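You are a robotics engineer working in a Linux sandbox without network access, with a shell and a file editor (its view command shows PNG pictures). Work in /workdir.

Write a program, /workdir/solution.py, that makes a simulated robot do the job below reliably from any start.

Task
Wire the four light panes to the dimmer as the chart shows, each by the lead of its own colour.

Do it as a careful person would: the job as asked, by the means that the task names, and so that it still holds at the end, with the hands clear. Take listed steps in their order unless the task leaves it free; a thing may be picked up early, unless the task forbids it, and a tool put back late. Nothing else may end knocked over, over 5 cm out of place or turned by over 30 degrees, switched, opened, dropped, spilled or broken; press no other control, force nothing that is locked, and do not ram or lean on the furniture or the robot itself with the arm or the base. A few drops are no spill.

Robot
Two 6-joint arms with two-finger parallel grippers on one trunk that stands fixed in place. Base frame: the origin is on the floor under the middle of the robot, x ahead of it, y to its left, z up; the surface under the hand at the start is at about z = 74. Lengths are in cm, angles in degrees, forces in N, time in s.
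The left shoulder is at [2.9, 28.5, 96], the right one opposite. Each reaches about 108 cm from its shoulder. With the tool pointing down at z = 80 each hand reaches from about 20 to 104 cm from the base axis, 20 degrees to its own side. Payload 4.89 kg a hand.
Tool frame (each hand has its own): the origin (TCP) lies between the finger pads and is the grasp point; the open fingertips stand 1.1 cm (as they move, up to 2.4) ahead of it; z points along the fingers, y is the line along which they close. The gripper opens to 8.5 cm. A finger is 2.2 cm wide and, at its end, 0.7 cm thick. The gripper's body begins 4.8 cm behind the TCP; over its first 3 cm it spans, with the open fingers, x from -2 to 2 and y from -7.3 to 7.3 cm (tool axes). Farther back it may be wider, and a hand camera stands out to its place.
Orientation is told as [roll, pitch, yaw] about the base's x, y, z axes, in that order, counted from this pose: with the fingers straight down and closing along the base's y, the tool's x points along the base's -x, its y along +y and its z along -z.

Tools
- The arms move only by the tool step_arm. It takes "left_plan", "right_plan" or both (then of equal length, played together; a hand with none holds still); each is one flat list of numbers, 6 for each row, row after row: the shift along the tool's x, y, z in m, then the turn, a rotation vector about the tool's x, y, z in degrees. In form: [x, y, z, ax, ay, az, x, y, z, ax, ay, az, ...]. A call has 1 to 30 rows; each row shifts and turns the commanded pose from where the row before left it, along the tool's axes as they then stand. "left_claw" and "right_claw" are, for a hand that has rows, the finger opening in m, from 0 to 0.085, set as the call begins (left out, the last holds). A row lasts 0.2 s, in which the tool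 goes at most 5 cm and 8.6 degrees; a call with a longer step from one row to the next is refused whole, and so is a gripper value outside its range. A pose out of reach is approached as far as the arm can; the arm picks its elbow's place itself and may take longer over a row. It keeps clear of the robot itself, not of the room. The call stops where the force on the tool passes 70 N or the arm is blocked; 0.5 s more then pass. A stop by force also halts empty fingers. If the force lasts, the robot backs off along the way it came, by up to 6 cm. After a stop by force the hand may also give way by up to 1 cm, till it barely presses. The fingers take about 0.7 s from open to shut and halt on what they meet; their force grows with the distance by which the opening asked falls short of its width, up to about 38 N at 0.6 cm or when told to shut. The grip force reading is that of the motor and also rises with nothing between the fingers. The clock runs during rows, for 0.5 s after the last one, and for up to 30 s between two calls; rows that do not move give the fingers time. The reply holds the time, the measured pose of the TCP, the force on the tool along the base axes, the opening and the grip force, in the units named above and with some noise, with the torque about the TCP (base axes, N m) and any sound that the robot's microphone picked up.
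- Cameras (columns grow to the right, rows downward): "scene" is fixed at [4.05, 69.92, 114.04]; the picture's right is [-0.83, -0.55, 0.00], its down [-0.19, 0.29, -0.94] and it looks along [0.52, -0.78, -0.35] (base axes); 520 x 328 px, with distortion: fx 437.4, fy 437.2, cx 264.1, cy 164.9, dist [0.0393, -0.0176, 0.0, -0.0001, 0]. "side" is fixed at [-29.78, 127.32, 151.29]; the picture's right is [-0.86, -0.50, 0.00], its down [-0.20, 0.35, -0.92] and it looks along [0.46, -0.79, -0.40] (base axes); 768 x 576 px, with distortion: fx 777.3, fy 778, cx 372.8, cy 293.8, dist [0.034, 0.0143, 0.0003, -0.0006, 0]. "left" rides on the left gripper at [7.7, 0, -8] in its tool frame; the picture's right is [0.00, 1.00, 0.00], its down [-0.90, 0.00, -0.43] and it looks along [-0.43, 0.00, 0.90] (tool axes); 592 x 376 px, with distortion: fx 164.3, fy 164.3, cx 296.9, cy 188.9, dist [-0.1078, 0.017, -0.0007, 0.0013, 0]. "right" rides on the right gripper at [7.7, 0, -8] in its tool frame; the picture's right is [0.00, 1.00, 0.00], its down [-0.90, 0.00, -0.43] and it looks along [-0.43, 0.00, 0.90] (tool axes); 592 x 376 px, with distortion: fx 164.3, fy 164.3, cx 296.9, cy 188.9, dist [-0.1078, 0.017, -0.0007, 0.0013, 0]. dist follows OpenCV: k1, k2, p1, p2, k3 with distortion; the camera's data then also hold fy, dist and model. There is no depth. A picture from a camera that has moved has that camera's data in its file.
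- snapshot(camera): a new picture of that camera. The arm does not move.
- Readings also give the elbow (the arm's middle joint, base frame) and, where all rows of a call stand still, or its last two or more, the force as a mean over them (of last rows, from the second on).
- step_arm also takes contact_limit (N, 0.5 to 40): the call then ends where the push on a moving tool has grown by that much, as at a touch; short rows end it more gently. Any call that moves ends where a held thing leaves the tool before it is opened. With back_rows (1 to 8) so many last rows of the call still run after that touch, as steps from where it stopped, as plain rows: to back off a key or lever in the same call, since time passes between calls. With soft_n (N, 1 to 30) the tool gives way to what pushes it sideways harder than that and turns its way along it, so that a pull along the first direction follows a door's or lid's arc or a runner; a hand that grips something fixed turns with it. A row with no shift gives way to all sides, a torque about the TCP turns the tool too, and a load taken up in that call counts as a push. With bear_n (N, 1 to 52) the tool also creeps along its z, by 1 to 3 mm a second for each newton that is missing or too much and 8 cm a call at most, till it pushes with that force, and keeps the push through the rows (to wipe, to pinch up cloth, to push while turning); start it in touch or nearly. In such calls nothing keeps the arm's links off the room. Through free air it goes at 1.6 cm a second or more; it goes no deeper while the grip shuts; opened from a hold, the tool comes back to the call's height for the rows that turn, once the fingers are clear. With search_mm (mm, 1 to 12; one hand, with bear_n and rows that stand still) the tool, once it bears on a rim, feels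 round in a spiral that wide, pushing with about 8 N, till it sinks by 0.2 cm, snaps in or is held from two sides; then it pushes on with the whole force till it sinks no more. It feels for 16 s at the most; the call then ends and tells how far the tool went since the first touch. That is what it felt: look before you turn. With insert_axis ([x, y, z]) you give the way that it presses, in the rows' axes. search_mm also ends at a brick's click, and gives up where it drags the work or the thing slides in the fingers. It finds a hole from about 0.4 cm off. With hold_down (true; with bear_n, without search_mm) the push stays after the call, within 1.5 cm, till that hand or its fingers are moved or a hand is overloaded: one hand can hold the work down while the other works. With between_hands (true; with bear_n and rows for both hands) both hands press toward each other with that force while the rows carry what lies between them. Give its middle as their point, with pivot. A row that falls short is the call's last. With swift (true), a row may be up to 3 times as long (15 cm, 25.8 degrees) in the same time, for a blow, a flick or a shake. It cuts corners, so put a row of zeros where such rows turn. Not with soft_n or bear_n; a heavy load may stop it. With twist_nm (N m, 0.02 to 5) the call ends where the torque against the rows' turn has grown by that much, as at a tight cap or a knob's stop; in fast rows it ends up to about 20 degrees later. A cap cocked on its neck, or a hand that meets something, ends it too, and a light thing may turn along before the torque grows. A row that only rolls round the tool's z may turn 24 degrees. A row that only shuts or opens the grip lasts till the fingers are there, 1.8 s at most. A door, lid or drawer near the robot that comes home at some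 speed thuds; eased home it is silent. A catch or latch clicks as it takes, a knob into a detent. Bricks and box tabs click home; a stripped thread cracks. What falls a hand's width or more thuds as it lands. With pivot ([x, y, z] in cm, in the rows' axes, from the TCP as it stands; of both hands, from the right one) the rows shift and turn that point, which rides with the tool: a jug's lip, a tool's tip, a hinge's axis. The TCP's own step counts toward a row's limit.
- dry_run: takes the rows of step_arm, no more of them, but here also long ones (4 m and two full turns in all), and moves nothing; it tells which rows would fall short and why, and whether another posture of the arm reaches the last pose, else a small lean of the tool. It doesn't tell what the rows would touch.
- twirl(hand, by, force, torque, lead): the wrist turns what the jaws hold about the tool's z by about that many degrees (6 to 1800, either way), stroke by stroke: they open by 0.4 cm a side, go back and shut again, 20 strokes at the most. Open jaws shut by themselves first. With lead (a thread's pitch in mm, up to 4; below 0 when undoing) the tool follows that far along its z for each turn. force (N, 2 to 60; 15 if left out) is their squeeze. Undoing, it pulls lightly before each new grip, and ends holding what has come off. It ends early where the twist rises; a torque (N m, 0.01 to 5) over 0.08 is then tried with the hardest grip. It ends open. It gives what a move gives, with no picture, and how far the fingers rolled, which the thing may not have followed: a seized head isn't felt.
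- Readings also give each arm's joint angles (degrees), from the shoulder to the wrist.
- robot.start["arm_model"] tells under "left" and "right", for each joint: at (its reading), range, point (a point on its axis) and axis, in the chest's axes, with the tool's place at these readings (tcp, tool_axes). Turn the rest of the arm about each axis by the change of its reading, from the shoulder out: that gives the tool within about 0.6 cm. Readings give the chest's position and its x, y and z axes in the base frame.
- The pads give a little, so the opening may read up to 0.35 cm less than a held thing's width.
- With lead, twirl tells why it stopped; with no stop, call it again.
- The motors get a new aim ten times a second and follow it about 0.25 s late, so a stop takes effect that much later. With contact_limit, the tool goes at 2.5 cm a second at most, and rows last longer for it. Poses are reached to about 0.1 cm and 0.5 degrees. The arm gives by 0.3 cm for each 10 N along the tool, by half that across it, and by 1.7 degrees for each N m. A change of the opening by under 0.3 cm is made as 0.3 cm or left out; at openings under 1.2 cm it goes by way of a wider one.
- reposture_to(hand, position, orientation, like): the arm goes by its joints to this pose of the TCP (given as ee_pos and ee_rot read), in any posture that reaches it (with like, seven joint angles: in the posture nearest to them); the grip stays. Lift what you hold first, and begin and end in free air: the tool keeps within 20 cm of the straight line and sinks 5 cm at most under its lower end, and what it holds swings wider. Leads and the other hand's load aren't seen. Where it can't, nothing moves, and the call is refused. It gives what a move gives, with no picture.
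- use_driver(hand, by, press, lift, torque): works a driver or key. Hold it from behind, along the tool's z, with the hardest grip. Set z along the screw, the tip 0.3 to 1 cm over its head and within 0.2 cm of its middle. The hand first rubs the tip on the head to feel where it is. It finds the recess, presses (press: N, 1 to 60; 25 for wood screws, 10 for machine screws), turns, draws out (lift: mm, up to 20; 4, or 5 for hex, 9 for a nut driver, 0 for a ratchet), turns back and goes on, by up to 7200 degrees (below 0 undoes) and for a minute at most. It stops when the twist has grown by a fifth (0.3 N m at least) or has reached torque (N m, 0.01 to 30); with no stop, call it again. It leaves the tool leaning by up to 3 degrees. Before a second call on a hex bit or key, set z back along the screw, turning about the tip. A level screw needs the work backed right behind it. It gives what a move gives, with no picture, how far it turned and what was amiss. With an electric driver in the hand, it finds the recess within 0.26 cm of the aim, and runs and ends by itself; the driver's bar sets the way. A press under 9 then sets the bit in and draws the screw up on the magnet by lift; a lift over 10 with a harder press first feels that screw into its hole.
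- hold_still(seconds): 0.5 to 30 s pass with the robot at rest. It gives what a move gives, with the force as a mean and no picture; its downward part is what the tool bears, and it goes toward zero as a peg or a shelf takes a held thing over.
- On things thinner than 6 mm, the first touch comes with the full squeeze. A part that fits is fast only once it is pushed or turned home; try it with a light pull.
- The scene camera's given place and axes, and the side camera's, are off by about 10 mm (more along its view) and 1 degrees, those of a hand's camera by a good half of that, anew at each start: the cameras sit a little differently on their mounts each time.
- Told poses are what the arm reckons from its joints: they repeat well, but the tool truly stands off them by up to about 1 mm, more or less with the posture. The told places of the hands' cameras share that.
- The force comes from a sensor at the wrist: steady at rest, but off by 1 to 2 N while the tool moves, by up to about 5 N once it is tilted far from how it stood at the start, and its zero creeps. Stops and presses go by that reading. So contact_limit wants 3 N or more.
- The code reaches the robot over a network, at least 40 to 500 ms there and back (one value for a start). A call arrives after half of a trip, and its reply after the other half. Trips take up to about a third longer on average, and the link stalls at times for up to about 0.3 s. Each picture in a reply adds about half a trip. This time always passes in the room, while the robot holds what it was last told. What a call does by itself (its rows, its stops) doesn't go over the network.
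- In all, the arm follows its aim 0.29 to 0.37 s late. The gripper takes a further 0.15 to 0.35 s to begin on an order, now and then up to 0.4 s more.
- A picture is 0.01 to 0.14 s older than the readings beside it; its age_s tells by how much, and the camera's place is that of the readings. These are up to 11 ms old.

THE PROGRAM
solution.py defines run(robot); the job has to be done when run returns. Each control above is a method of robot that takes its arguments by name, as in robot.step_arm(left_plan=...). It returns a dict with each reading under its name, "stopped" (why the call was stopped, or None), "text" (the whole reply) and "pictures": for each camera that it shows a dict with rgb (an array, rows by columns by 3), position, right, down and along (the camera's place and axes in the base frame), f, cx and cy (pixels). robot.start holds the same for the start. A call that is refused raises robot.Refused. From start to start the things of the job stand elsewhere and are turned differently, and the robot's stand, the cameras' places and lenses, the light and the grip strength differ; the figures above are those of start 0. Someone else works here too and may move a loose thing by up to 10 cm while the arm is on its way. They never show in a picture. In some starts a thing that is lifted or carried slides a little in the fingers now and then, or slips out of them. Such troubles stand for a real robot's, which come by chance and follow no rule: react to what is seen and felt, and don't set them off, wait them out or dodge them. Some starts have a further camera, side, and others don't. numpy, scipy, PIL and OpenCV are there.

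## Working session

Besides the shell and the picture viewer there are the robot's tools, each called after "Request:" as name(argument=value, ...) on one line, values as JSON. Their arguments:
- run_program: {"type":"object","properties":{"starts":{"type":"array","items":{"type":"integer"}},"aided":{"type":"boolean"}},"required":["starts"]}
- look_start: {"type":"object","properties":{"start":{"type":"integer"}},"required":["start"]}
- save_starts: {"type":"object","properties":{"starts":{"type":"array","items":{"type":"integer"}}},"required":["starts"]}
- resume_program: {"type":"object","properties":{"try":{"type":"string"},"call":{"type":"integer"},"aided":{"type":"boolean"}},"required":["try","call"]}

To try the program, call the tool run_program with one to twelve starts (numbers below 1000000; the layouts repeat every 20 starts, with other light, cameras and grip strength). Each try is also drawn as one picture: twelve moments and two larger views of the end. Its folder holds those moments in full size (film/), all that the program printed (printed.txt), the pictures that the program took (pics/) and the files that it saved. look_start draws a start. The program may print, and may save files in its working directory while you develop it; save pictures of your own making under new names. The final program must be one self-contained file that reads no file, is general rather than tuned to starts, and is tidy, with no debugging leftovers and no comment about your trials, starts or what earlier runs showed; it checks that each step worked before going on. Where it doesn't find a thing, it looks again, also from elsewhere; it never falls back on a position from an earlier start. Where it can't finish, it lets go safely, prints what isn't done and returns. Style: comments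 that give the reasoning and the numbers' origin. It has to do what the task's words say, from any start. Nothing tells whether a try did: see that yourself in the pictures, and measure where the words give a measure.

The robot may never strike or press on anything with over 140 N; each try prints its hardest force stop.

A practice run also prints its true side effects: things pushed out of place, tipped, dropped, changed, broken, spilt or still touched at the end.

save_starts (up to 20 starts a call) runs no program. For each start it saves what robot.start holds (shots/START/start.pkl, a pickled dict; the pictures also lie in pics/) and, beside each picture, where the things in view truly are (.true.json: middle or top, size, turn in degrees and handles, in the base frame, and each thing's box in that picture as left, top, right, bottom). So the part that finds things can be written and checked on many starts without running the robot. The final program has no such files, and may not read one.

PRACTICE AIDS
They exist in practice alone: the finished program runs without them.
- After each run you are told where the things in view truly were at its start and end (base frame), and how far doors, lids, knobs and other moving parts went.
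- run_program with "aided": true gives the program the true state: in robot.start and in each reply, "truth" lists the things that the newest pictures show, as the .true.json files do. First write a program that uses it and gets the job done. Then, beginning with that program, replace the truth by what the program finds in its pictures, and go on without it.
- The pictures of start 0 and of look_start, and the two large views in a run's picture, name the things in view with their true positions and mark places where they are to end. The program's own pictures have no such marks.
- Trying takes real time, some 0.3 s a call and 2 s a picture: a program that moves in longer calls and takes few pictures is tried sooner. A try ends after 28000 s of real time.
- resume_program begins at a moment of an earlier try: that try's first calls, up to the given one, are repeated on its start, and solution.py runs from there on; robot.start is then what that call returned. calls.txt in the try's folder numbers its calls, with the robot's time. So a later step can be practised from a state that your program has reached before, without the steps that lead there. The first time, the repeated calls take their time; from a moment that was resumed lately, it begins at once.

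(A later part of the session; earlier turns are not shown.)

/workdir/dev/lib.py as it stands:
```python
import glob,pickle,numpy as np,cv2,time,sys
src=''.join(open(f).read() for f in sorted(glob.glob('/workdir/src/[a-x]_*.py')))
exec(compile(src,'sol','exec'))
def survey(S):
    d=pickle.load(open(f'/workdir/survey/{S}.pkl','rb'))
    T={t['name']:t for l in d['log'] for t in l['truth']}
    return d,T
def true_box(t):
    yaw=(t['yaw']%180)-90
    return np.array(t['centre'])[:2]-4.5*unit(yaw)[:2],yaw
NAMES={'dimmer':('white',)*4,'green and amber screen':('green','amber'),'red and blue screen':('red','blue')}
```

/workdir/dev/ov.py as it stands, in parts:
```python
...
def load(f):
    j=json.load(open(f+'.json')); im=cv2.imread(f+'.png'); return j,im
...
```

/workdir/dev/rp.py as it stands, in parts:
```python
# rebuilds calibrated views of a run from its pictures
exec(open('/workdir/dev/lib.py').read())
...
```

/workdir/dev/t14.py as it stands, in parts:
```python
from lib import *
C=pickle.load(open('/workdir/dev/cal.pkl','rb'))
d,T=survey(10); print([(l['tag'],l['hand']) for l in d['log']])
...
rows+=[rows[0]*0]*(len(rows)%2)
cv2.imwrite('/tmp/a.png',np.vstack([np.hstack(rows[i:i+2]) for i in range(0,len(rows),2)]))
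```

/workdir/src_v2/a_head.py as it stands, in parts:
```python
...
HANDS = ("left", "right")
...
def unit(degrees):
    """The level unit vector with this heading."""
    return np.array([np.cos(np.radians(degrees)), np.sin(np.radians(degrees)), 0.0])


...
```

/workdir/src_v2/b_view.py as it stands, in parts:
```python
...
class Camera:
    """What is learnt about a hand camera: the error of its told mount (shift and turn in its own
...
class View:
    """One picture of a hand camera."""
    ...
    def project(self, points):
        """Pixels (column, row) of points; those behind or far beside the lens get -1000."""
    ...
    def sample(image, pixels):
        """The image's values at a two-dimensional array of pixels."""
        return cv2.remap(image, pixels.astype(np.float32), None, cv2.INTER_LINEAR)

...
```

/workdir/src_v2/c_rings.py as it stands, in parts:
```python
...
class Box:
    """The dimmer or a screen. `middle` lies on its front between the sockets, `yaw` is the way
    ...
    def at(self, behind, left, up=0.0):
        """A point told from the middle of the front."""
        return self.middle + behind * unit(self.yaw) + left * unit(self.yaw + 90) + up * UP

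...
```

```bash
cd /workdir && for r in runs/017_start*; do echo "$r takes $(grep -c '^> take' $r/log.txt) reloc $(grep '^> take' $r/log.txt | grep -c 'to=None') cord $(grep '^> take' $r/log.txt | grep -c CORD)"; done; for s in 1 4 11 13 14 15 16; do grep -A12 '^> take.*CORD' runs/017_start$s/log.txt | grep "take\|claw': 0.0}\|TROUBLE" | grep -v "118\.\|117\.9" | cut -c1-130 | sed "s/^/$s /"; done; python - <<'E'
import sys; sys.path.insert(0,'dev')
from lib import *
for S in range(20):
    d,T=survey(S); c=T['wiring chart']; D=T['dimmer']['centre']
    print(S,np.round(np.array(c['centre'])-D,1)[:2],c['yaw'],c['size'] if S==0 else '',end='; ')
print(); d,T=survey(0); print([(n,t['centre'],t.get('size')) for n,t in T.items() if 'plug' not in n and 'lead' not in n])
E
```

```text
runs/017_start1 takes 12 reloc 4 cord 1
runs/017_start10 takes 42 reloc 22 cord 13
runs/017_start11 takes 15 reloc 8 cord 5
runs/017_start12 takes 9 reloc 1 cord 0
runs/017_start13 takes 13 reloc 4 cord 3
runs/017_start14 takes 11 reloc 3 cord 1
runs/017_start15 takes 14 reloc 6 cord 1
runs/017_start16 takes 11 reloc 3 cord 1
runs/017_start4 takes 16 reloc 4 cord 2
runs/017_start6 takes 22 reloc 12 cord 9
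runs/017_start8 takes 0 reloc 0 cord 0
runs/017_start9 takes 12 reloc 3 cord 3
1 > take (Grasp(left red [42.62,10.09] h-58 s0.73 to=None [39.62,14.94,76.47] [0,0,-58] o2.2 CORD))
1   #237 t530/633 L 1r [39.60,14.93,76.42] [0.3,-0.4,-58.2] F[1.8,0.7,1.0] g0.32 {'left_claw': 0.0} 
4 > take (Grasp(left blue [25.52,1.10] h-164 s0.66 to=None [32.44,3.09,76.47] [0,0,16] o2.2 CORD))
4   #396 t811/1102 L 1r [32.47,3.06,76.90] [0.1,0.3,16.2] F[0.1,0.1,0.7] g0.24 {'left_claw': 0.0} 
4 > take (Grasp(left blue [37.02,-27.97] h-96 s0.99 to=None [37.54,-23.35,76.47] [0,0,84] o2.2 CORD))
4   #530 t1105/1494 L 1r [37.57,-23.36,76.51] [0.0,0.0,83.8] F[0.7,0.3,1.7] g0.16 {'left_claw': 0.0} 
11 > take (Grasp(left red [53.11,8.35] h-17 s0.95 to=None [49.52,9.45,76.47] [0,0,-17] o2.2 CORD))
11   #90 t204/248 L 1r [49.49,9.51,76.45] [-0.2,0.2,-17.1] F[-0.5,-0.1,0.2] g0.29 {'left_claw': 0.0} 
11 > take (Grasp(left amber [37.64,-0.26] h-79 s0.84 to=None [36.90,3.72,76.47] [0,0,-79] o2.2 CORD))
11   #151 t351/474 L 1r [36.93,3.76,76.49] [-0.1,0.0,-79.5] F[-0.2,0.1,0.0] g0.29 {'left_claw': 0.0} 
11 > take (Grasp(left amber [42.33,-0.16] h-105 s0.96 to=None [44.04,6.21,76.47] [0,0,75] o2.2 CORD))
11   #188 t459/596 L 1r [44.06,6.21,76.47] [0.2,0.2,75.1] F[0.2,0.1,0.2] g0.29 {'left_claw': 0.0} 
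11 > take (Grasp(left green [39.93,-7.60] h105 s0.91 to=None [40.89,-11.23,76.47] [0,0,-75] o2.2 CORD))
11   #301 t724/888 L 1r [40.90,-11.25,76.50] [0.1,0.0,-75.2] F[-0.1,0.4,1.2] g0.29 {'left_claw': 0.0} 
11 > take (Grasp(left blue [38.21,-4.95] h92 s0.97 to=None [38.33,-9.30,76.47] [0,0,-88] o2.2 CORD))
11   #427 t1045/1278 L 1r [38.26,-9.27,76.47] [0.1,-0.1,-88.4] F[-0.1,0.7,0.2] g0.17 {'left_claw': 0.0} 
13 > take (Grasp(left green [52.91,-6.68] h3 s0.98 to=None [49.47,-6.86,76.47] [0,0,3] o2.2 CORD))
13   #222 t414/560 L 1r [49.49,-6.88,76.44] [-0.3,0.0,3.3] F[0.6,0.4,0.7] g0.59 {'left_claw': 0.0} 
13 > take (Grasp(left green [41.42,-11.63] h-56 s0.92 to=None [37.27,-5.57,76.47] [0,0,-56] o2.2 CORD))
13   #314 t610/813 L 1r [37.19,-5.55,76.55] [0.3,-0.1,-55.7] F[0.6,0.4,0.6] g0.2 {'left_claw': 0.0} 
13 > take (Grasp(left blue [36.87,-9.14] h70 s0.81 to=None [35.58,-12.66,76.47] [0,0,70] o2.2 CORD))
13   #375 t734/958 L 1r [35.61,-12.60,76.46] [0.4,0.2,69.6] F[0.1,0.4,0.4] g0.27 {'left_claw': 0.0} 
14 > take (Grasp(left green [40.35,-1.30] h-174 s0.96 to=None [46.17,-0.69,76.47] [0,0,6] o2.2 CORD))
14   #198 t392/571 L 1r [46.26,-0.68,76.41] [-0.2,-0.2,5.9] F[0.4,0.2,-0.4] g0.19 {'left_claw': 0.0} 
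15 > take (Grasp(left red [41.27,4.43] h-96 s0.82 to=None [41.66,8.01,76.47] [0,0,84] o2.2 CORD))
15   #133 t254/334 L 1r [41.60,8.03,76.44] [0.0,0.1,83.7] F[-0.5,-0.2,0.3] g0.32 {'left_claw': 0.0} 
16 > take (Grasp(left amber [43.28,11.30] h-84 s0.80 to=None [42.83,15.47,76.47] [0,0,-84] o2.2 CORD))
16   #289 t577/765 L 1r [42.84,15.44,76.41] [-0.1,0.4,-83.8] F[-0.3,-0.2,0.2] g0.27 {'left_claw': 0.0} 
0 [20.8  5.8] -87.0 [42.0, 13.0, 34.6]; 1 [19.8  4. ] -97.0 ; 2 [19.5  8. ] -91.0 ; 3 [21.7 -4.4] -102.0 ; 4 [20.2 -0.7] -101.0 ; 5 [16.9 -9.4] -89.0 ; 6 [21.2  1.3] -99.0 ; 7 [19.6 -7.1] -79.0 ; 8 [18.9 -9.8] -88.0 ; 9 [17.  -5.9] -98.0 ; 10 [15.1 -7.9] -92.0 ; 11 [18.6 -0.3] -106.0 ; 12 [20.6 -6.2] -80.0 ; 13 [17.7  0.3] -95.0 ; 14 [17.3 -3.5] -84.0 ; 15 [ 18.8 -11. ] -77.0 ; 16 [16.5  0.2] -87.0 ; 17 [17.7 -6.7] -91.0 ; 18 [15.4  7.3] -93.0 ; 19 [21.4 -3.1] -108.0 ; 
[('red and blue screen', [64.3, -23.9, 83.9], [21.6, 9.0, 19.8]), ('green and amber screen', [65.6, 23.7, 83.9], [21.6, 9.0, 19.8]), ('dimmer', [64.1, -0.5, 77.3], [19.6, 9.0, 6.6]), ('brass thumb nut', [60.0, 43.0, 74.7], [2.2, 2.1, 1.4]), ('wiring chart', [84.9, 5.3, 91.3], [42.0, 13.0, 34.6])]
```

```bash
cd /workdir/dev && cat > t15.py <<'E'
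from lib import *
import json,os
rows=[]
for S,cam,name in ((0,'side','green and amber screen'),(0,'scene','green and amber screen'),(0,'scene','red and blue screen')):
    d,T=survey(S); p=d['start']['pictures'][cam]; c=Camera(); c.white=np.ones(3); v=View(p,c)
    m,yaw=true_box(T[name]); B=Box(('a','b'),[*m,78.27],yaw)
    q=v.project(B.at(4.5,0,6)); im=p['rgb'][...,::-1]; r=75 if name[0]=='g' else 55
    x0,y0=int(q[0])-r,max(0,int(q[1])-r); k=460/(2*r); im=cv2.resize(np.ascontiguousarray(im[y0:y0+2*r,x0:x0+2*r]),(460,460),interpolation=cv2.INTER_CUBIC)
    rows.append(im)
top=np.hstack(rows); rows=[]
for S,hand,name in ((8,'left','green and amber screen'),(15,'left','green and amber screen'),(12,'right','red and blue screen')):
    d,T=survey(S); C=pickle.load(open('/workdir/dev/cal.pkl','rb')); M,bs=C[S]; c=Camera(); c.white=np.ones(3); c.mount[:]=M[hand] if isinstance(M,dict) else M[HANDS.index(hand)]
    l=[l for l in d['log'] if l['hand']==hand and l['tag']=='top'][0]; v=View(l['pic'],c)
    m,yaw=true_box(T[name]); B=Box(('a','b'),[*m,78.27],yaw)
    a,b=np.meshgrid(np.arange(-4,19,.05),np.arange(-11.5,11.5,.05),indexing='ij'); P=B.at(0,0,19.8-4.27)+a[...,None]*unit(yaw)+b[...,None]*unit(yaw+90)
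    im=v.sample(v.rgb,v.project(P))[...,::-1].clip(0,255).astype(np.uint8).copy()[:460,:460]
    for z in range(4,12): cv2.line(im,(0,int((z+4)/.05)),(25,int((z+4)/.05)),(0,255,255),1); cv2.putText(im,str(z),(28,int((z+4)/.05)+4),0,.4,(0,255,255),1)
    rows.append(im)
cv2.imwrite('/tmp/a.png',np.vstack([top,np.hstack(rows)]))
E
python t15.py
```

```text
Traceback (most recent call last):
  File "/workdir/dev/t15.py", line 5, in <module>
    d,T=survey(S); p=d['start']['pictures'][cam]; c=Camera(); c.white=np.ones(3); v=View(p,c)
                     ~~~~~~~~~~^^^^^^^^^^^^
KeyError: 'pictures'
```

View /tmp/a.png

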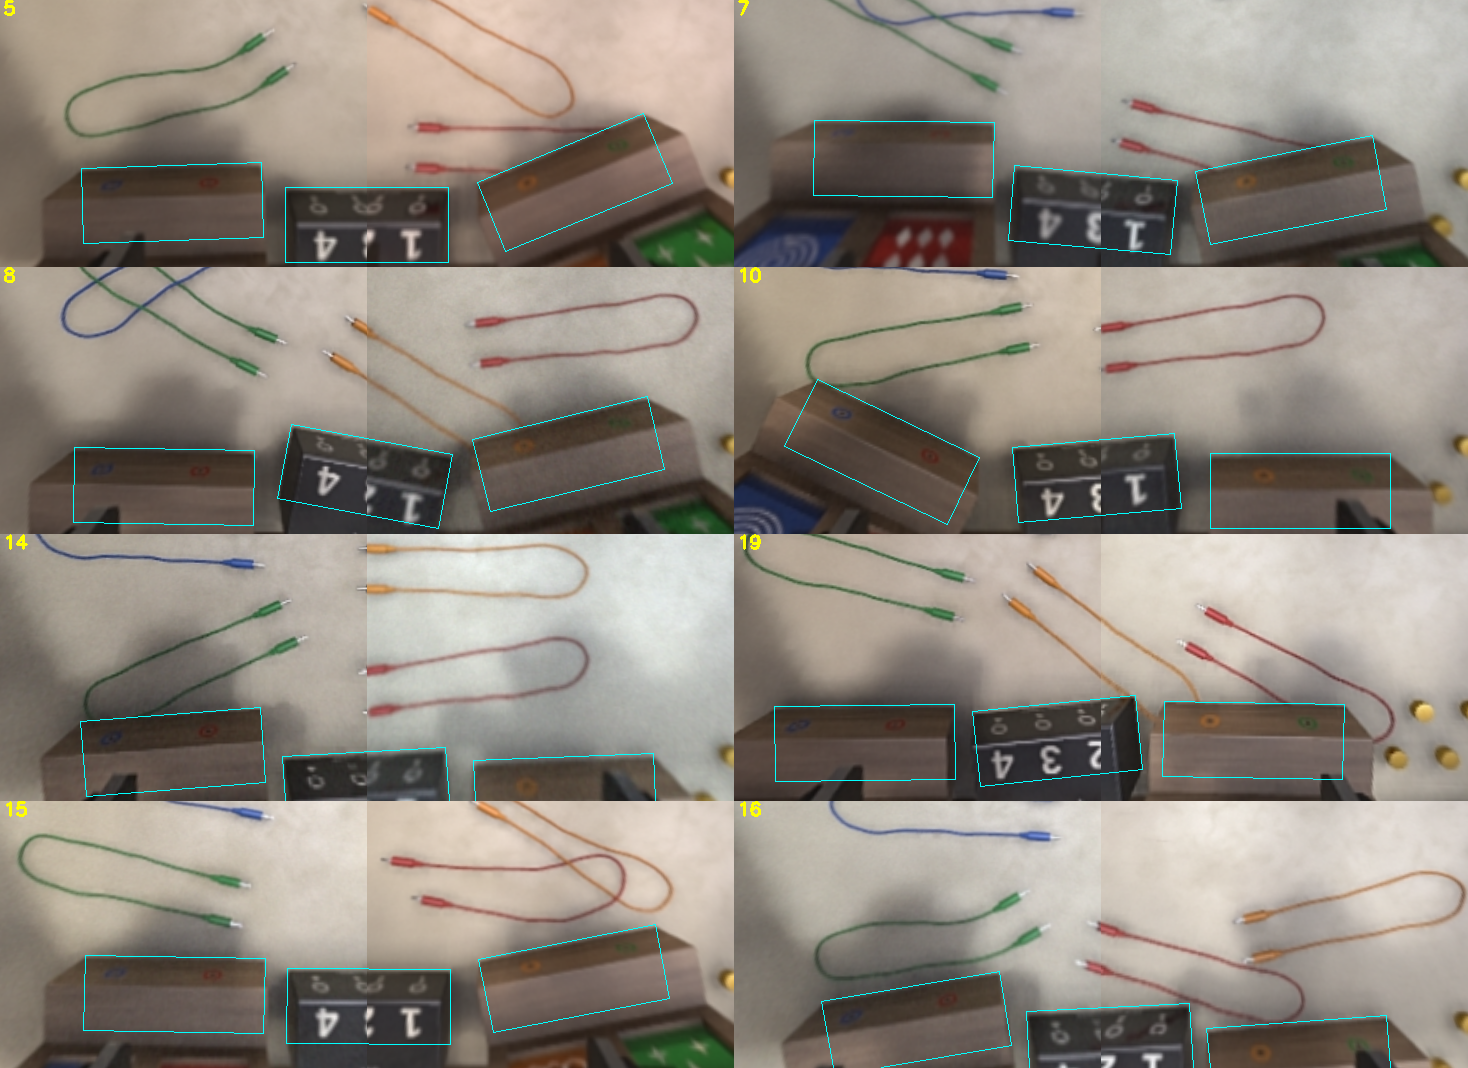

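```bash
cd /workdir/dev && ls ../shots | head -30 | tr '\n' ' '; cat > t15.py <<'E'
from lib import *
import json,os
rows=[]
for S,cam,name in ((0,'side','green and amber screen'),(0,'scene','green and amber screen'),(0,'scene','red and blue screen')):
    d,T=survey(S); st=pickle.load(open(f'/workdir/shots/{S}/start.pkl','rb')); p=st['pictures'][cam]; c=Camera(); c.white=np.ones(3); v=View(p,c)
    m,yaw=true_box(T[name]); B=Box(('a','b'),[*m,78.27],yaw)
    q=v.project(B.at(4.5,0,6)); im=np.array(p['rgb'])[...,::-1]; r=80 if name[0]=='g' else 55
    x0,y0=int(q[0])-r,max(0,int(q[1])-r); im=cv2.resize(np.ascontiguousarray(im[y0:y0+2*r,x0:x0+2*r]),(460,460),interpolation=cv2.INTER_CUBIC)
    rows.append(im)
top=np.hstack(rows); rows=[]
for S,hand,name in ((0,'right','red and blue screen'),(8,'right','red and blue screen'),(8,'left','green and amber screen')):
    d,T=survey(S); C=pickle.load(open('/workdir/dev/cal.pkl','rb')); M,bs=C[S]; c=Camera(); c.white=np.ones(3); c.mount[:]=M[hand] if isinstance(M,dict) else M[HANDS.index(hand)]
    st=pickle.load(open(f'/workdir/shots/{S}/start.pkl','rb')); v=View(st['pictures'][hand],c); print(v.place)
    m,yaw=true_box(T[name]); B=Box(('a','b'),[*m,78.27],yaw)
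    a,b=np.meshgrid(np.arange(-4,19,.05),np.arange(-11.5,11.5,.05),indexing='ij'); P=B.at(0,0,19.8-4.27)+a[...,None]*unit(yaw)+b[...,None]*unit(yaw+90)
    im=v.sample(v.rgb,v.project(P))[...,::-1].clip(0,255).astype(np.uint8).copy()[:460,:460]
    for z in range(4,12): cv2.line(im,(0,int((z+4)/.05)),(25,int((z+4)/.05)),(0,255,255),1); cv2.putText(im,str(z),(28,int((z+4)/.05)+4),0,.4,(0,255,255),1)
    rows.append(im)
cv2.imwrite('/tmp/a.png',np.vstack([top,np.hstack(rows)]))
E
python t15.py
```

```text
0 1 10 11 12 13 14 15 16 17 18 19 2 3 4 5 6 7 8 9 [ 58.42526464 -29.0980298  112.06657455]
[ 57.33498235 -28.5400598  114.69926276]
[ 47.63023813  26.83929909 112.08156055]
```

View /tmp/a.png

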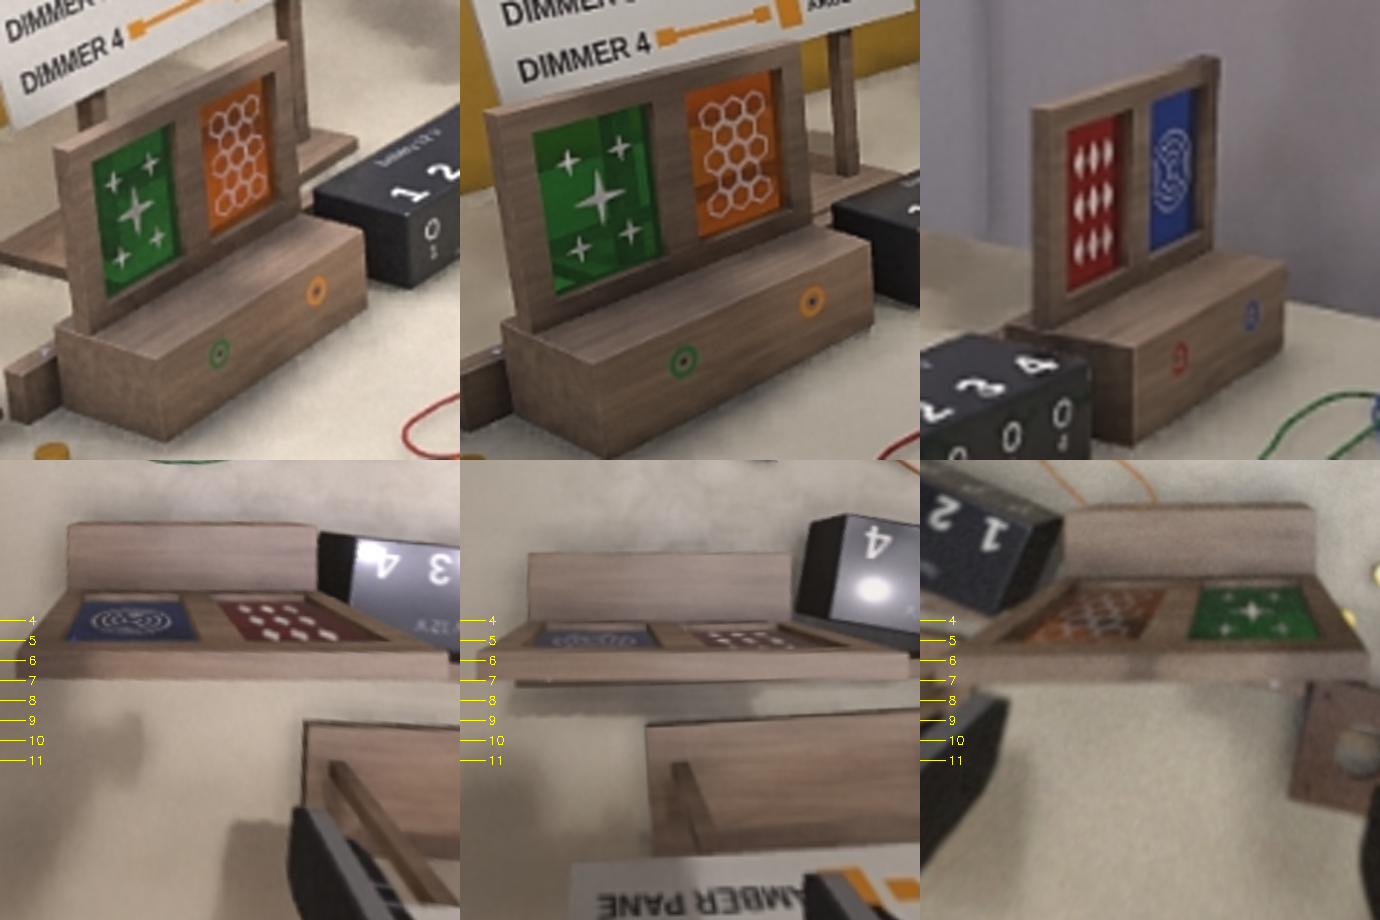

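```bash
cd /workdir; ls; wc -l src/*.py; cat src/a_head.py src/b_view.py
```

```text
__pycache__
dev
pics
runs
shots
solution.py
src
src_v1
src_v2
start0
survey
   46 src/a_head.py
   84 src/b_view.py
  167 src/c_rings.py
  214 src/d_plugs.py
  127 src/e_arm.py
  115 src/f_rig.py
  147 src/g_plan.py
  461 src/h_job.py
 1361 total
"""Wire four light panes to a dimmer with two arms.

The hand cameras find the socket rings and are calibrated on them; the chart
gives the order of the colours. Each plug is then picked off the table and
pushed into its socket by one hand while the other hand holds the box down.
Lengths are in cm, angles in degrees and forces in N, all in the base frame
unless said otherwise.
"""
import collections
import functools
import itertools

import cv2
import numpy as np
from scipy.optimize import least_squares
from scipy.spatial.transform import Rotation

HANDS = ("left", "right")
UP = np.array([0.0, 0.0, 1.0])

# The things of the job, measured on their pictures and by touch.
TABLE_Z = 74.0
SOCKET_HEIGHT = 4.27            # every socket's middle above the table
BOX_HEIGHT, BOX_DEPTH = 6.6, 9.0    # the dimmer, and the foot of a screen
UPRIGHT_HEIGHT, UPRIGHT_FROM = 19.8, 6.4    # a screen's frame: top, and its front behind the foot's
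DIMMER_WIDTH, SCREEN_WIDTH = 19.6, 21.6
DIMMER_PITCH, SCREEN_PITCH = 4.6, 10.2      # from one socket to the next
PLUG_RADIUS, BODY_LENGTH, PIN_LENGTH, RELIEF_LENGTH = 0.55, 2.6, 1.4, 1.0

# Hue (degrees in the chroma plane, the table counting as white) and usual chroma of the four colours.
COLOURS = {"red": (28.0, 0.30), "amber": (60.0, 0.28), "green": (167.0, 0.20), "blue": (-105.0, 0.30)}


def unit(degrees):
    """The level unit vector with this heading."""
    return np.array([np.cos(np.radians(degrees)), np.sin(np.radians(degrees)), 0.0])


def wrap(degrees):
    return (degrees + 180.0) % 360.0 - 180.0


def attitude(roll, pitch, yaw):
    """The tool's axes (columns) for an orientation as the robot tells it."""
    return Rotation.from_euler("xyz", [roll, pitch, yaw], degrees=True).as_matrix() @ np.diag([-1.0, 1.0, -1.0])


# ---------------------------------------------------------------- pictures

class Camera:
    """What is learnt about a hand camera: the error of its told mount (shift and turn in its own
    axes), and the colour in which it sees the bare table."""

    def __init__(self):
        self.mount = np.zeros(6)
        self.white = None


class View:
    """One picture of a hand camera."""

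    FREE_ROWS = 200     # the gripper fills the picture from about here down

    def __init__(self, picture, camera):
        self.picture, self.camera = picture, camera
        self.axes = np.array([picture["right"], picture["down"], picture["along"]], float)
        self.told_place = np.array(picture["position"], float)
        self.rgb = np.asarray(picture["rgb"], np.float32)
        self._features = {}
        if camera.white is None:
            camera.white = self.table_colour()

    @property
    def place(self):
        return self.told_place + self.camera.mount[:3] @ self.axes

    def project(self, points):
        """Pixels (column, row) of points; those behind or far beside the lens get -1000."""
        mount = self.camera.mount
        turn = Rotation.from_rotvec(mount[3:], degrees=True).as_matrix()
        q = ((points - self.told_place) @ self.axes.T - mount[:3]) @ turn
        depth = np.maximum(q[..., 2], 0.5)
        x, y = q[..., 0] / depth, q[..., 1] / depth
        k1, k2, p1, p2, k3 = self.picture["dist"]
        r2 = x * x + y * y
        gain = 1 + r2 * (k1 + r2 * (k2 + r2 * k3))
        column = self.picture["f"] * (x * gain + 2 * p1 * x * y + p2 * (r2 + 2 * x * x)) + self.picture["cx"]
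        row = self.picture["fy"] * (y * gain + p1 * (r2 + 2 * y * y) + 2 * p2 * x * y) + self.picture["cy"]
        return np.where(((q[..., 2] > 0.5) & (r2 < 7))[..., None], np.stack([column, row], -1), -1000.0)

    def shows(self, pixels, rows=FREE_ROWS):
        return ((pixels[..., 0] > 1) & (pixels[..., 0] < self.rgb.shape[1] - 2)
                & (pixels[..., 1] > 1) & (pixels[..., 1] < rows))

    @staticmethod
    def sample(image, pixels):
        """The image's values at a two-dimensional array of pixels."""
        return cv2.remap(image, pixels.astype(np.float32), None, cv2.INTER_LINEAR)

    def table_colour(self):
        """Dividing by this cancels the camera's brightness and cast. A camera's first picture is mostly
        bare table, so the median of the lighter half leaves out leads, boxes and shadows."""
        x, y = np.meshgrid(np.arange(26.0, 56.0, 0.7), np.arange(-36.0, 36.0, 0.7))
        pixels = self.project(np.stack([x, y, np.full_like(x, TABLE_Z)], -1))
        seen = self.sample(self.rgb, pixels)[self.shows(pixels)]
        light = seen.sum(1)
        return np.median(seen[light >= np.median(light)], axis=0)

    def chroma(self):
        """Each pixel's chroma as a complex number whose angle is the hue; shade leaves it unchanged."""
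        if "chroma" not in self._features:
            r, g, b = np.moveaxis(self.rgb / self.camera.white, -1, 0)
            total = r + g + b + 0.1     # the 0.1 keeps the grain of black areas from counting as colour
            self._features["chroma"] = ((r - g) + 1.155j * ((r + g) / 2 - b)) / total
        return self._features["chroma"]

    def feature(self, kind):
        """How much each pixel is of this kind ("white" or a colour): about 0 for no, 1 for yes."""
        if kind not in self._features:
            if kind == "white":
                image = (self.rgb / self.camera.white).mean(-1)
            else:
                hue, usual = COLOURS[kind]
                chroma = self.chroma() * np.exp(-1j * np.radians(hue))
                # Red and amber are only 32 degrees apart, so their share falls to nothing 22 degrees off.
                strict = 2.5 if kind in ("red", "amber") else 1.0
                image = np.clip((chroma.real - strict * np.maximum(np.abs(chroma.imag) - 0.015, 0)) / usual, 0, 1.2)
            self._features[kind] = image.astype(np.float32)
        return self._features[kind]
```

```bash
cd /workdir; cat src/c_rings.py
```

```text
# ---------------------------------------------------------------- the dimmer and the screens

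CLEAR_BOX = 0.3     # a box in plain view scores 0.4 to 0.85 in the search, anything else under 0.3


class Box:
    """The dimmer or a screen. `middle` lies on its front between the sockets, `yaw` is the way
    in which plugs go in, and `kinds` are its rings from the robot's left to its right."""

    def __init__(self, kinds, middle, yaw):
        self.kinds, self.middle, self.yaw = kinds, np.array(middle, float), yaw
        self.is_dimmer = len(kinds) == 4
        self.width = DIMMER_WIDTH if self.is_dimmer else SCREEN_WIDTH
        pitch = DIMMER_PITCH if self.is_dimmer else SCREEN_PITCH
        self.offsets = pitch * ((len(kinds) - 1) / 2 - np.arange(len(kinds)))
        self.plugged = {}       # socket index -> colour of the plug in it

    def at(self, behind, left, up=0.0):
        """A point told from the middle of the front."""
        return self.middle + behind * unit(self.yaw) + left * unit(self.yaw + 90) + up * UP

    def socket(self, index):
        return self.at(0.0, self.offsets[index])


def ring_radii(kind):
    """A ring's inner and outer radius."""
    return (0.55, 0.85) if kind == "white" else (0.55, 1.05)


def ring_image(view, kind):
    """An image in which rings of this kind stand out from the front that they are printed on."""
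    if kind == "white":
        return view.feature(kind)
    # The wood is of nearly the hue of red and amber, so a soft measure of likeness is used here.
    hue, usual = COLOURS[kind]
    chroma = view.chroma() * np.exp(-1j * np.radians(hue))
    return ((chroma.real - np.abs(chroma.imag)) / usual).astype(np.float32)


def socket_map(view, kind, plug, xs, ys):
    """For each place (x, y) at the sockets' height: how clearly a socket that faces the robot shows
    there, by its ring or, if `plug` names a colour, by the plug in it."""
    x, y = np.meshgrid(xs, ys, indexing="ij")
    centres = np.stack([x, y, np.full_like(x, TABLE_Z + SOCKET_HEIGHT)], -1)
    # Over a ring's width the projection is as good as linear.
    middle = view.project(centres)
    across = view.project(centres + [0.0, 1.0, 0.0]) - middle
    upward = view.project(centres + UP) - middle
    if plug:
        body = [view.sample(view.feature(plug), view.project(centres - [out, 0.0, 0.0]) + aside * across)
                for out, aside in itertools.product((0.6, 1.3, 2.0), (-0.3, 0.3))]
        clear = 0.4 * np.sort(body, axis=0)[1]      # 0.4 is a usual ring's contrast
    else:
        image = ring_image(view, kind)
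        inner, outer = ring_radii(kind)
        contrasts = []
        for angle in np.radians(np.arange(0, 360, 30)):
            spoke = np.cos(angle) * across + np.sin(angle) * upward
            on, inside, outside = (view.sample(image, middle + radius * spoke)
                                   for radius in ((inner + outer) / 2, 0.3 * inner, outer + 0.4))
            contrasts.append(on - np.maximum(inside, outside))
        clear = np.sort(contrasts, axis=0)[2:6].mean(0)     # a cord may hide a spoke or two
    whole = view.shows(middle + 1.3 * upward, View.FREE_ROWS + 10) & view.shows(middle - 1.3 * upward)
    return np.where(whole, np.maximum(clear, 0), 0).astype(np.float32)


def match_ring(view, kind, centre, yaw, reach):
    """The pixel of the empty ring within `reach` of `centre`, or None."""
    step = 0.04
    inner, outer = ring_radii(kind)
    half = int((outer + 0.35) / step)
    radius = step * np.hypot(*np.mgrid[-half:half + 1, -half:half + 1])
    pixel = np.linalg.norm(centre - view.place) / view.picture["f"]
    template = cv2.GaussianBlur(((radius > inner) & (radius < outer)).astype(np.float32), (0, 0), 0.7 * pixel / step)
    n = half + int(reach / step)
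    down, aside = step * np.mgrid[-n:n + 1, -n:n + 1]
    pixels = view.project(centre + aside[..., None] * unit(yaw + 90) - down[..., None] * UP)
    fit = cv2.matchTemplate(view.sample(ring_image(view, kind), pixels), template, cv2.TM_CCOEFF_NORMED)
    i, j = np.unravel_index(np.argmax(fit), fit.shape)
    whole = view.shows(pixels[i:i + 2 * half + 1:half, j:j + 2 * half + 1:half], View.FREE_ROWS + 15).all()
    if fit[i, j] < 0.7 or not whole or not (0 < i < len(fit) - 1 and 0 < j < len(fit) - 1):
        return None
    di, dj = ((a - c) / (2 * (a - 2 * b + c)) for a, b, c in (fit[i - 1:i + 2, j], fit[i, j - 1:j + 2]))
    return view.project(centre + step * ((j + dj + half - n) * unit(yaw + 90) - (i + di + half - n) * UP))


def search_box(view, kinds, plugged=None, near=None, maps=None):
    """The best fitting pose of a box with these rings and plugs, as (score, Box). With `near`, a point,
    only 13 cm round it are searched: nobody moves a thing by more than 10. `maps` keeps the work done."""
    dx, dy = 0.25, 0.12     # the view is less sharp in depth
    xs, ys = np.arange(38.0, 78.0, dx), np.arange(-52.0, 52.0, dy)
    maps = {} if maps is None else maps
    box = Box(kinds, [0, 0, TABLE_Z + SOCKET_HEIGHT], 0.0)
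    keys = [(kind, (plugged or {}).get(index)) for index, kind in enumerate(kinds)]
    for key in set(keys) - set(maps):
        # The root evens out strong and faint rings; widening the peaks allows for the camera's error.
        maps[key] = cv2.GaussianBlur(cv2.dilate(np.sqrt(socket_map(view, *key, xs, ys)), np.ones((3, 5))), (0, 0), 1.0)
    allowed = 1.0 if near is None else np.hypot(xs[:, None] - near[0], ys[None, :] - near[1]) < 13
    best = (0.0, None)
    for yaw, scale in itertools.product(np.arange(-44, 45, 2.0), (0.94, 1.0, 1.06)):
        shifted = []
        for key, offset in zip(keys, box.offsets):
            x, y, _ = scale * offset * unit(yaw + 90)
            shift = np.float32([[1, 0, -y / dy], [0, 1, -x / dx]])
            shifted.append(cv2.warpAffine(maps[key], shift, (len(ys), len(xs)), flags=cv2.INTER_NEAREST))
        score = (0.7 * np.min(shifted, axis=0) + 0.3 * np.mean(shifted, axis=0)) * allowed
        i, j = np.unravel_index(np.argmax(score), score.shape)
        if score[i, j] > best[0]:
            best = (float(score[i, j]), Box(kinds, [xs[i], ys[j], box.middle[2]], float(yaw)))
    return best


def find_boxes(views):
    """The dimmer and the two screens, whichever colours share a screen; None if one is not seen clearly."""
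    maps = [{} for _ in views]

    def best_of(orders):
        return max((search_box(view, kinds, maps=done) for kinds in orders for view, done in zip(views, maps)),
                   key=lambda found: found[0])

    screens = {pair: best_of([pair, pair[::-1]]) for pair in itertools.combinations(COLOURS, 2)}
    choices = [[screens[a], screens[b]] for a, b in itertools.combinations(screens, 2) if not set(a) & set(b)]
    found = [best_of([("white",) * 4])] + max(choices, key=lambda two: two[0][0] + two[1][0])
    return [box for _, box in found] if min(score for score, _ in found) > CLEAR_BOX else None


def sight_rings(views, boxes, reach):
    """All the empty rings that these views show near their expected places: (view, box, index, pixel)."""
    sightings = []
    for view, box in itertools.product(views, boxes):
        for index, kind in enumerate(box.kinds):
            to_camera = view.place - box.socket(index)
            distance = np.linalg.norm(to_camera)
            # Rings that are far off or seen at a glancing angle are only a few pixels across.
            if index not in box.plugged and distance < 45 and -to_camera @ unit(box.yaw) > 0.4 * distance:
                pixel = match_ring(view, kind, box.socket(index), box.yaw, reach)
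                if pixel is not None:
                    sightings.append((view, box, index, pixel))
    return sightings


def adjust(sightings, boxes, mounts=(), yaw_doubt=20.0):
    """Fit the boxes' poses, and these camera mounts, to the sightings. Gives the misses in pixels."""
    def place(values):
        for k, box in enumerate(boxes):
            box.middle, box.yaw = values[4 * k:4 * k + 3].copy(), values[4 * k + 3]
        for k, mount in enumerate(mounts):
            mount[:] = values[4 * len(boxes) + 6 * k:][:6]

    def misses():
        return np.array([view.project(box.socket(index)) - pixel for view, box, index, pixel in sightings])

    def residuals(values):
        place(values)
        miss = misses() / 0.3       # rings are matched to about 0.3 pixels; outliers count for less
        miss /= (1 + (miss ** 2).sum(1, keepdims=True) / 9) ** 0.25
        return np.concatenate([miss.ravel(), (values - expected) / doubt])

    start = np.concatenate([[*box.middle, box.yaw] for box in boxes] + list(mounts))
    expected = np.concatenate([[*box.middle[:2], TABLE_Z + SOCKET_HEIGHT, box.yaw] for box in boxes]
                              + [np.zeros(6)] * len(mounts))
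    doubt = np.array([5.0, 5.0, 0.07, yaw_doubt] * len(boxes) + [0.6] * 6 * len(mounts))
    place(least_squares(residuals, start, x_scale=doubt).x)
    return np.linalg.norm(misses(), axis=1)
```

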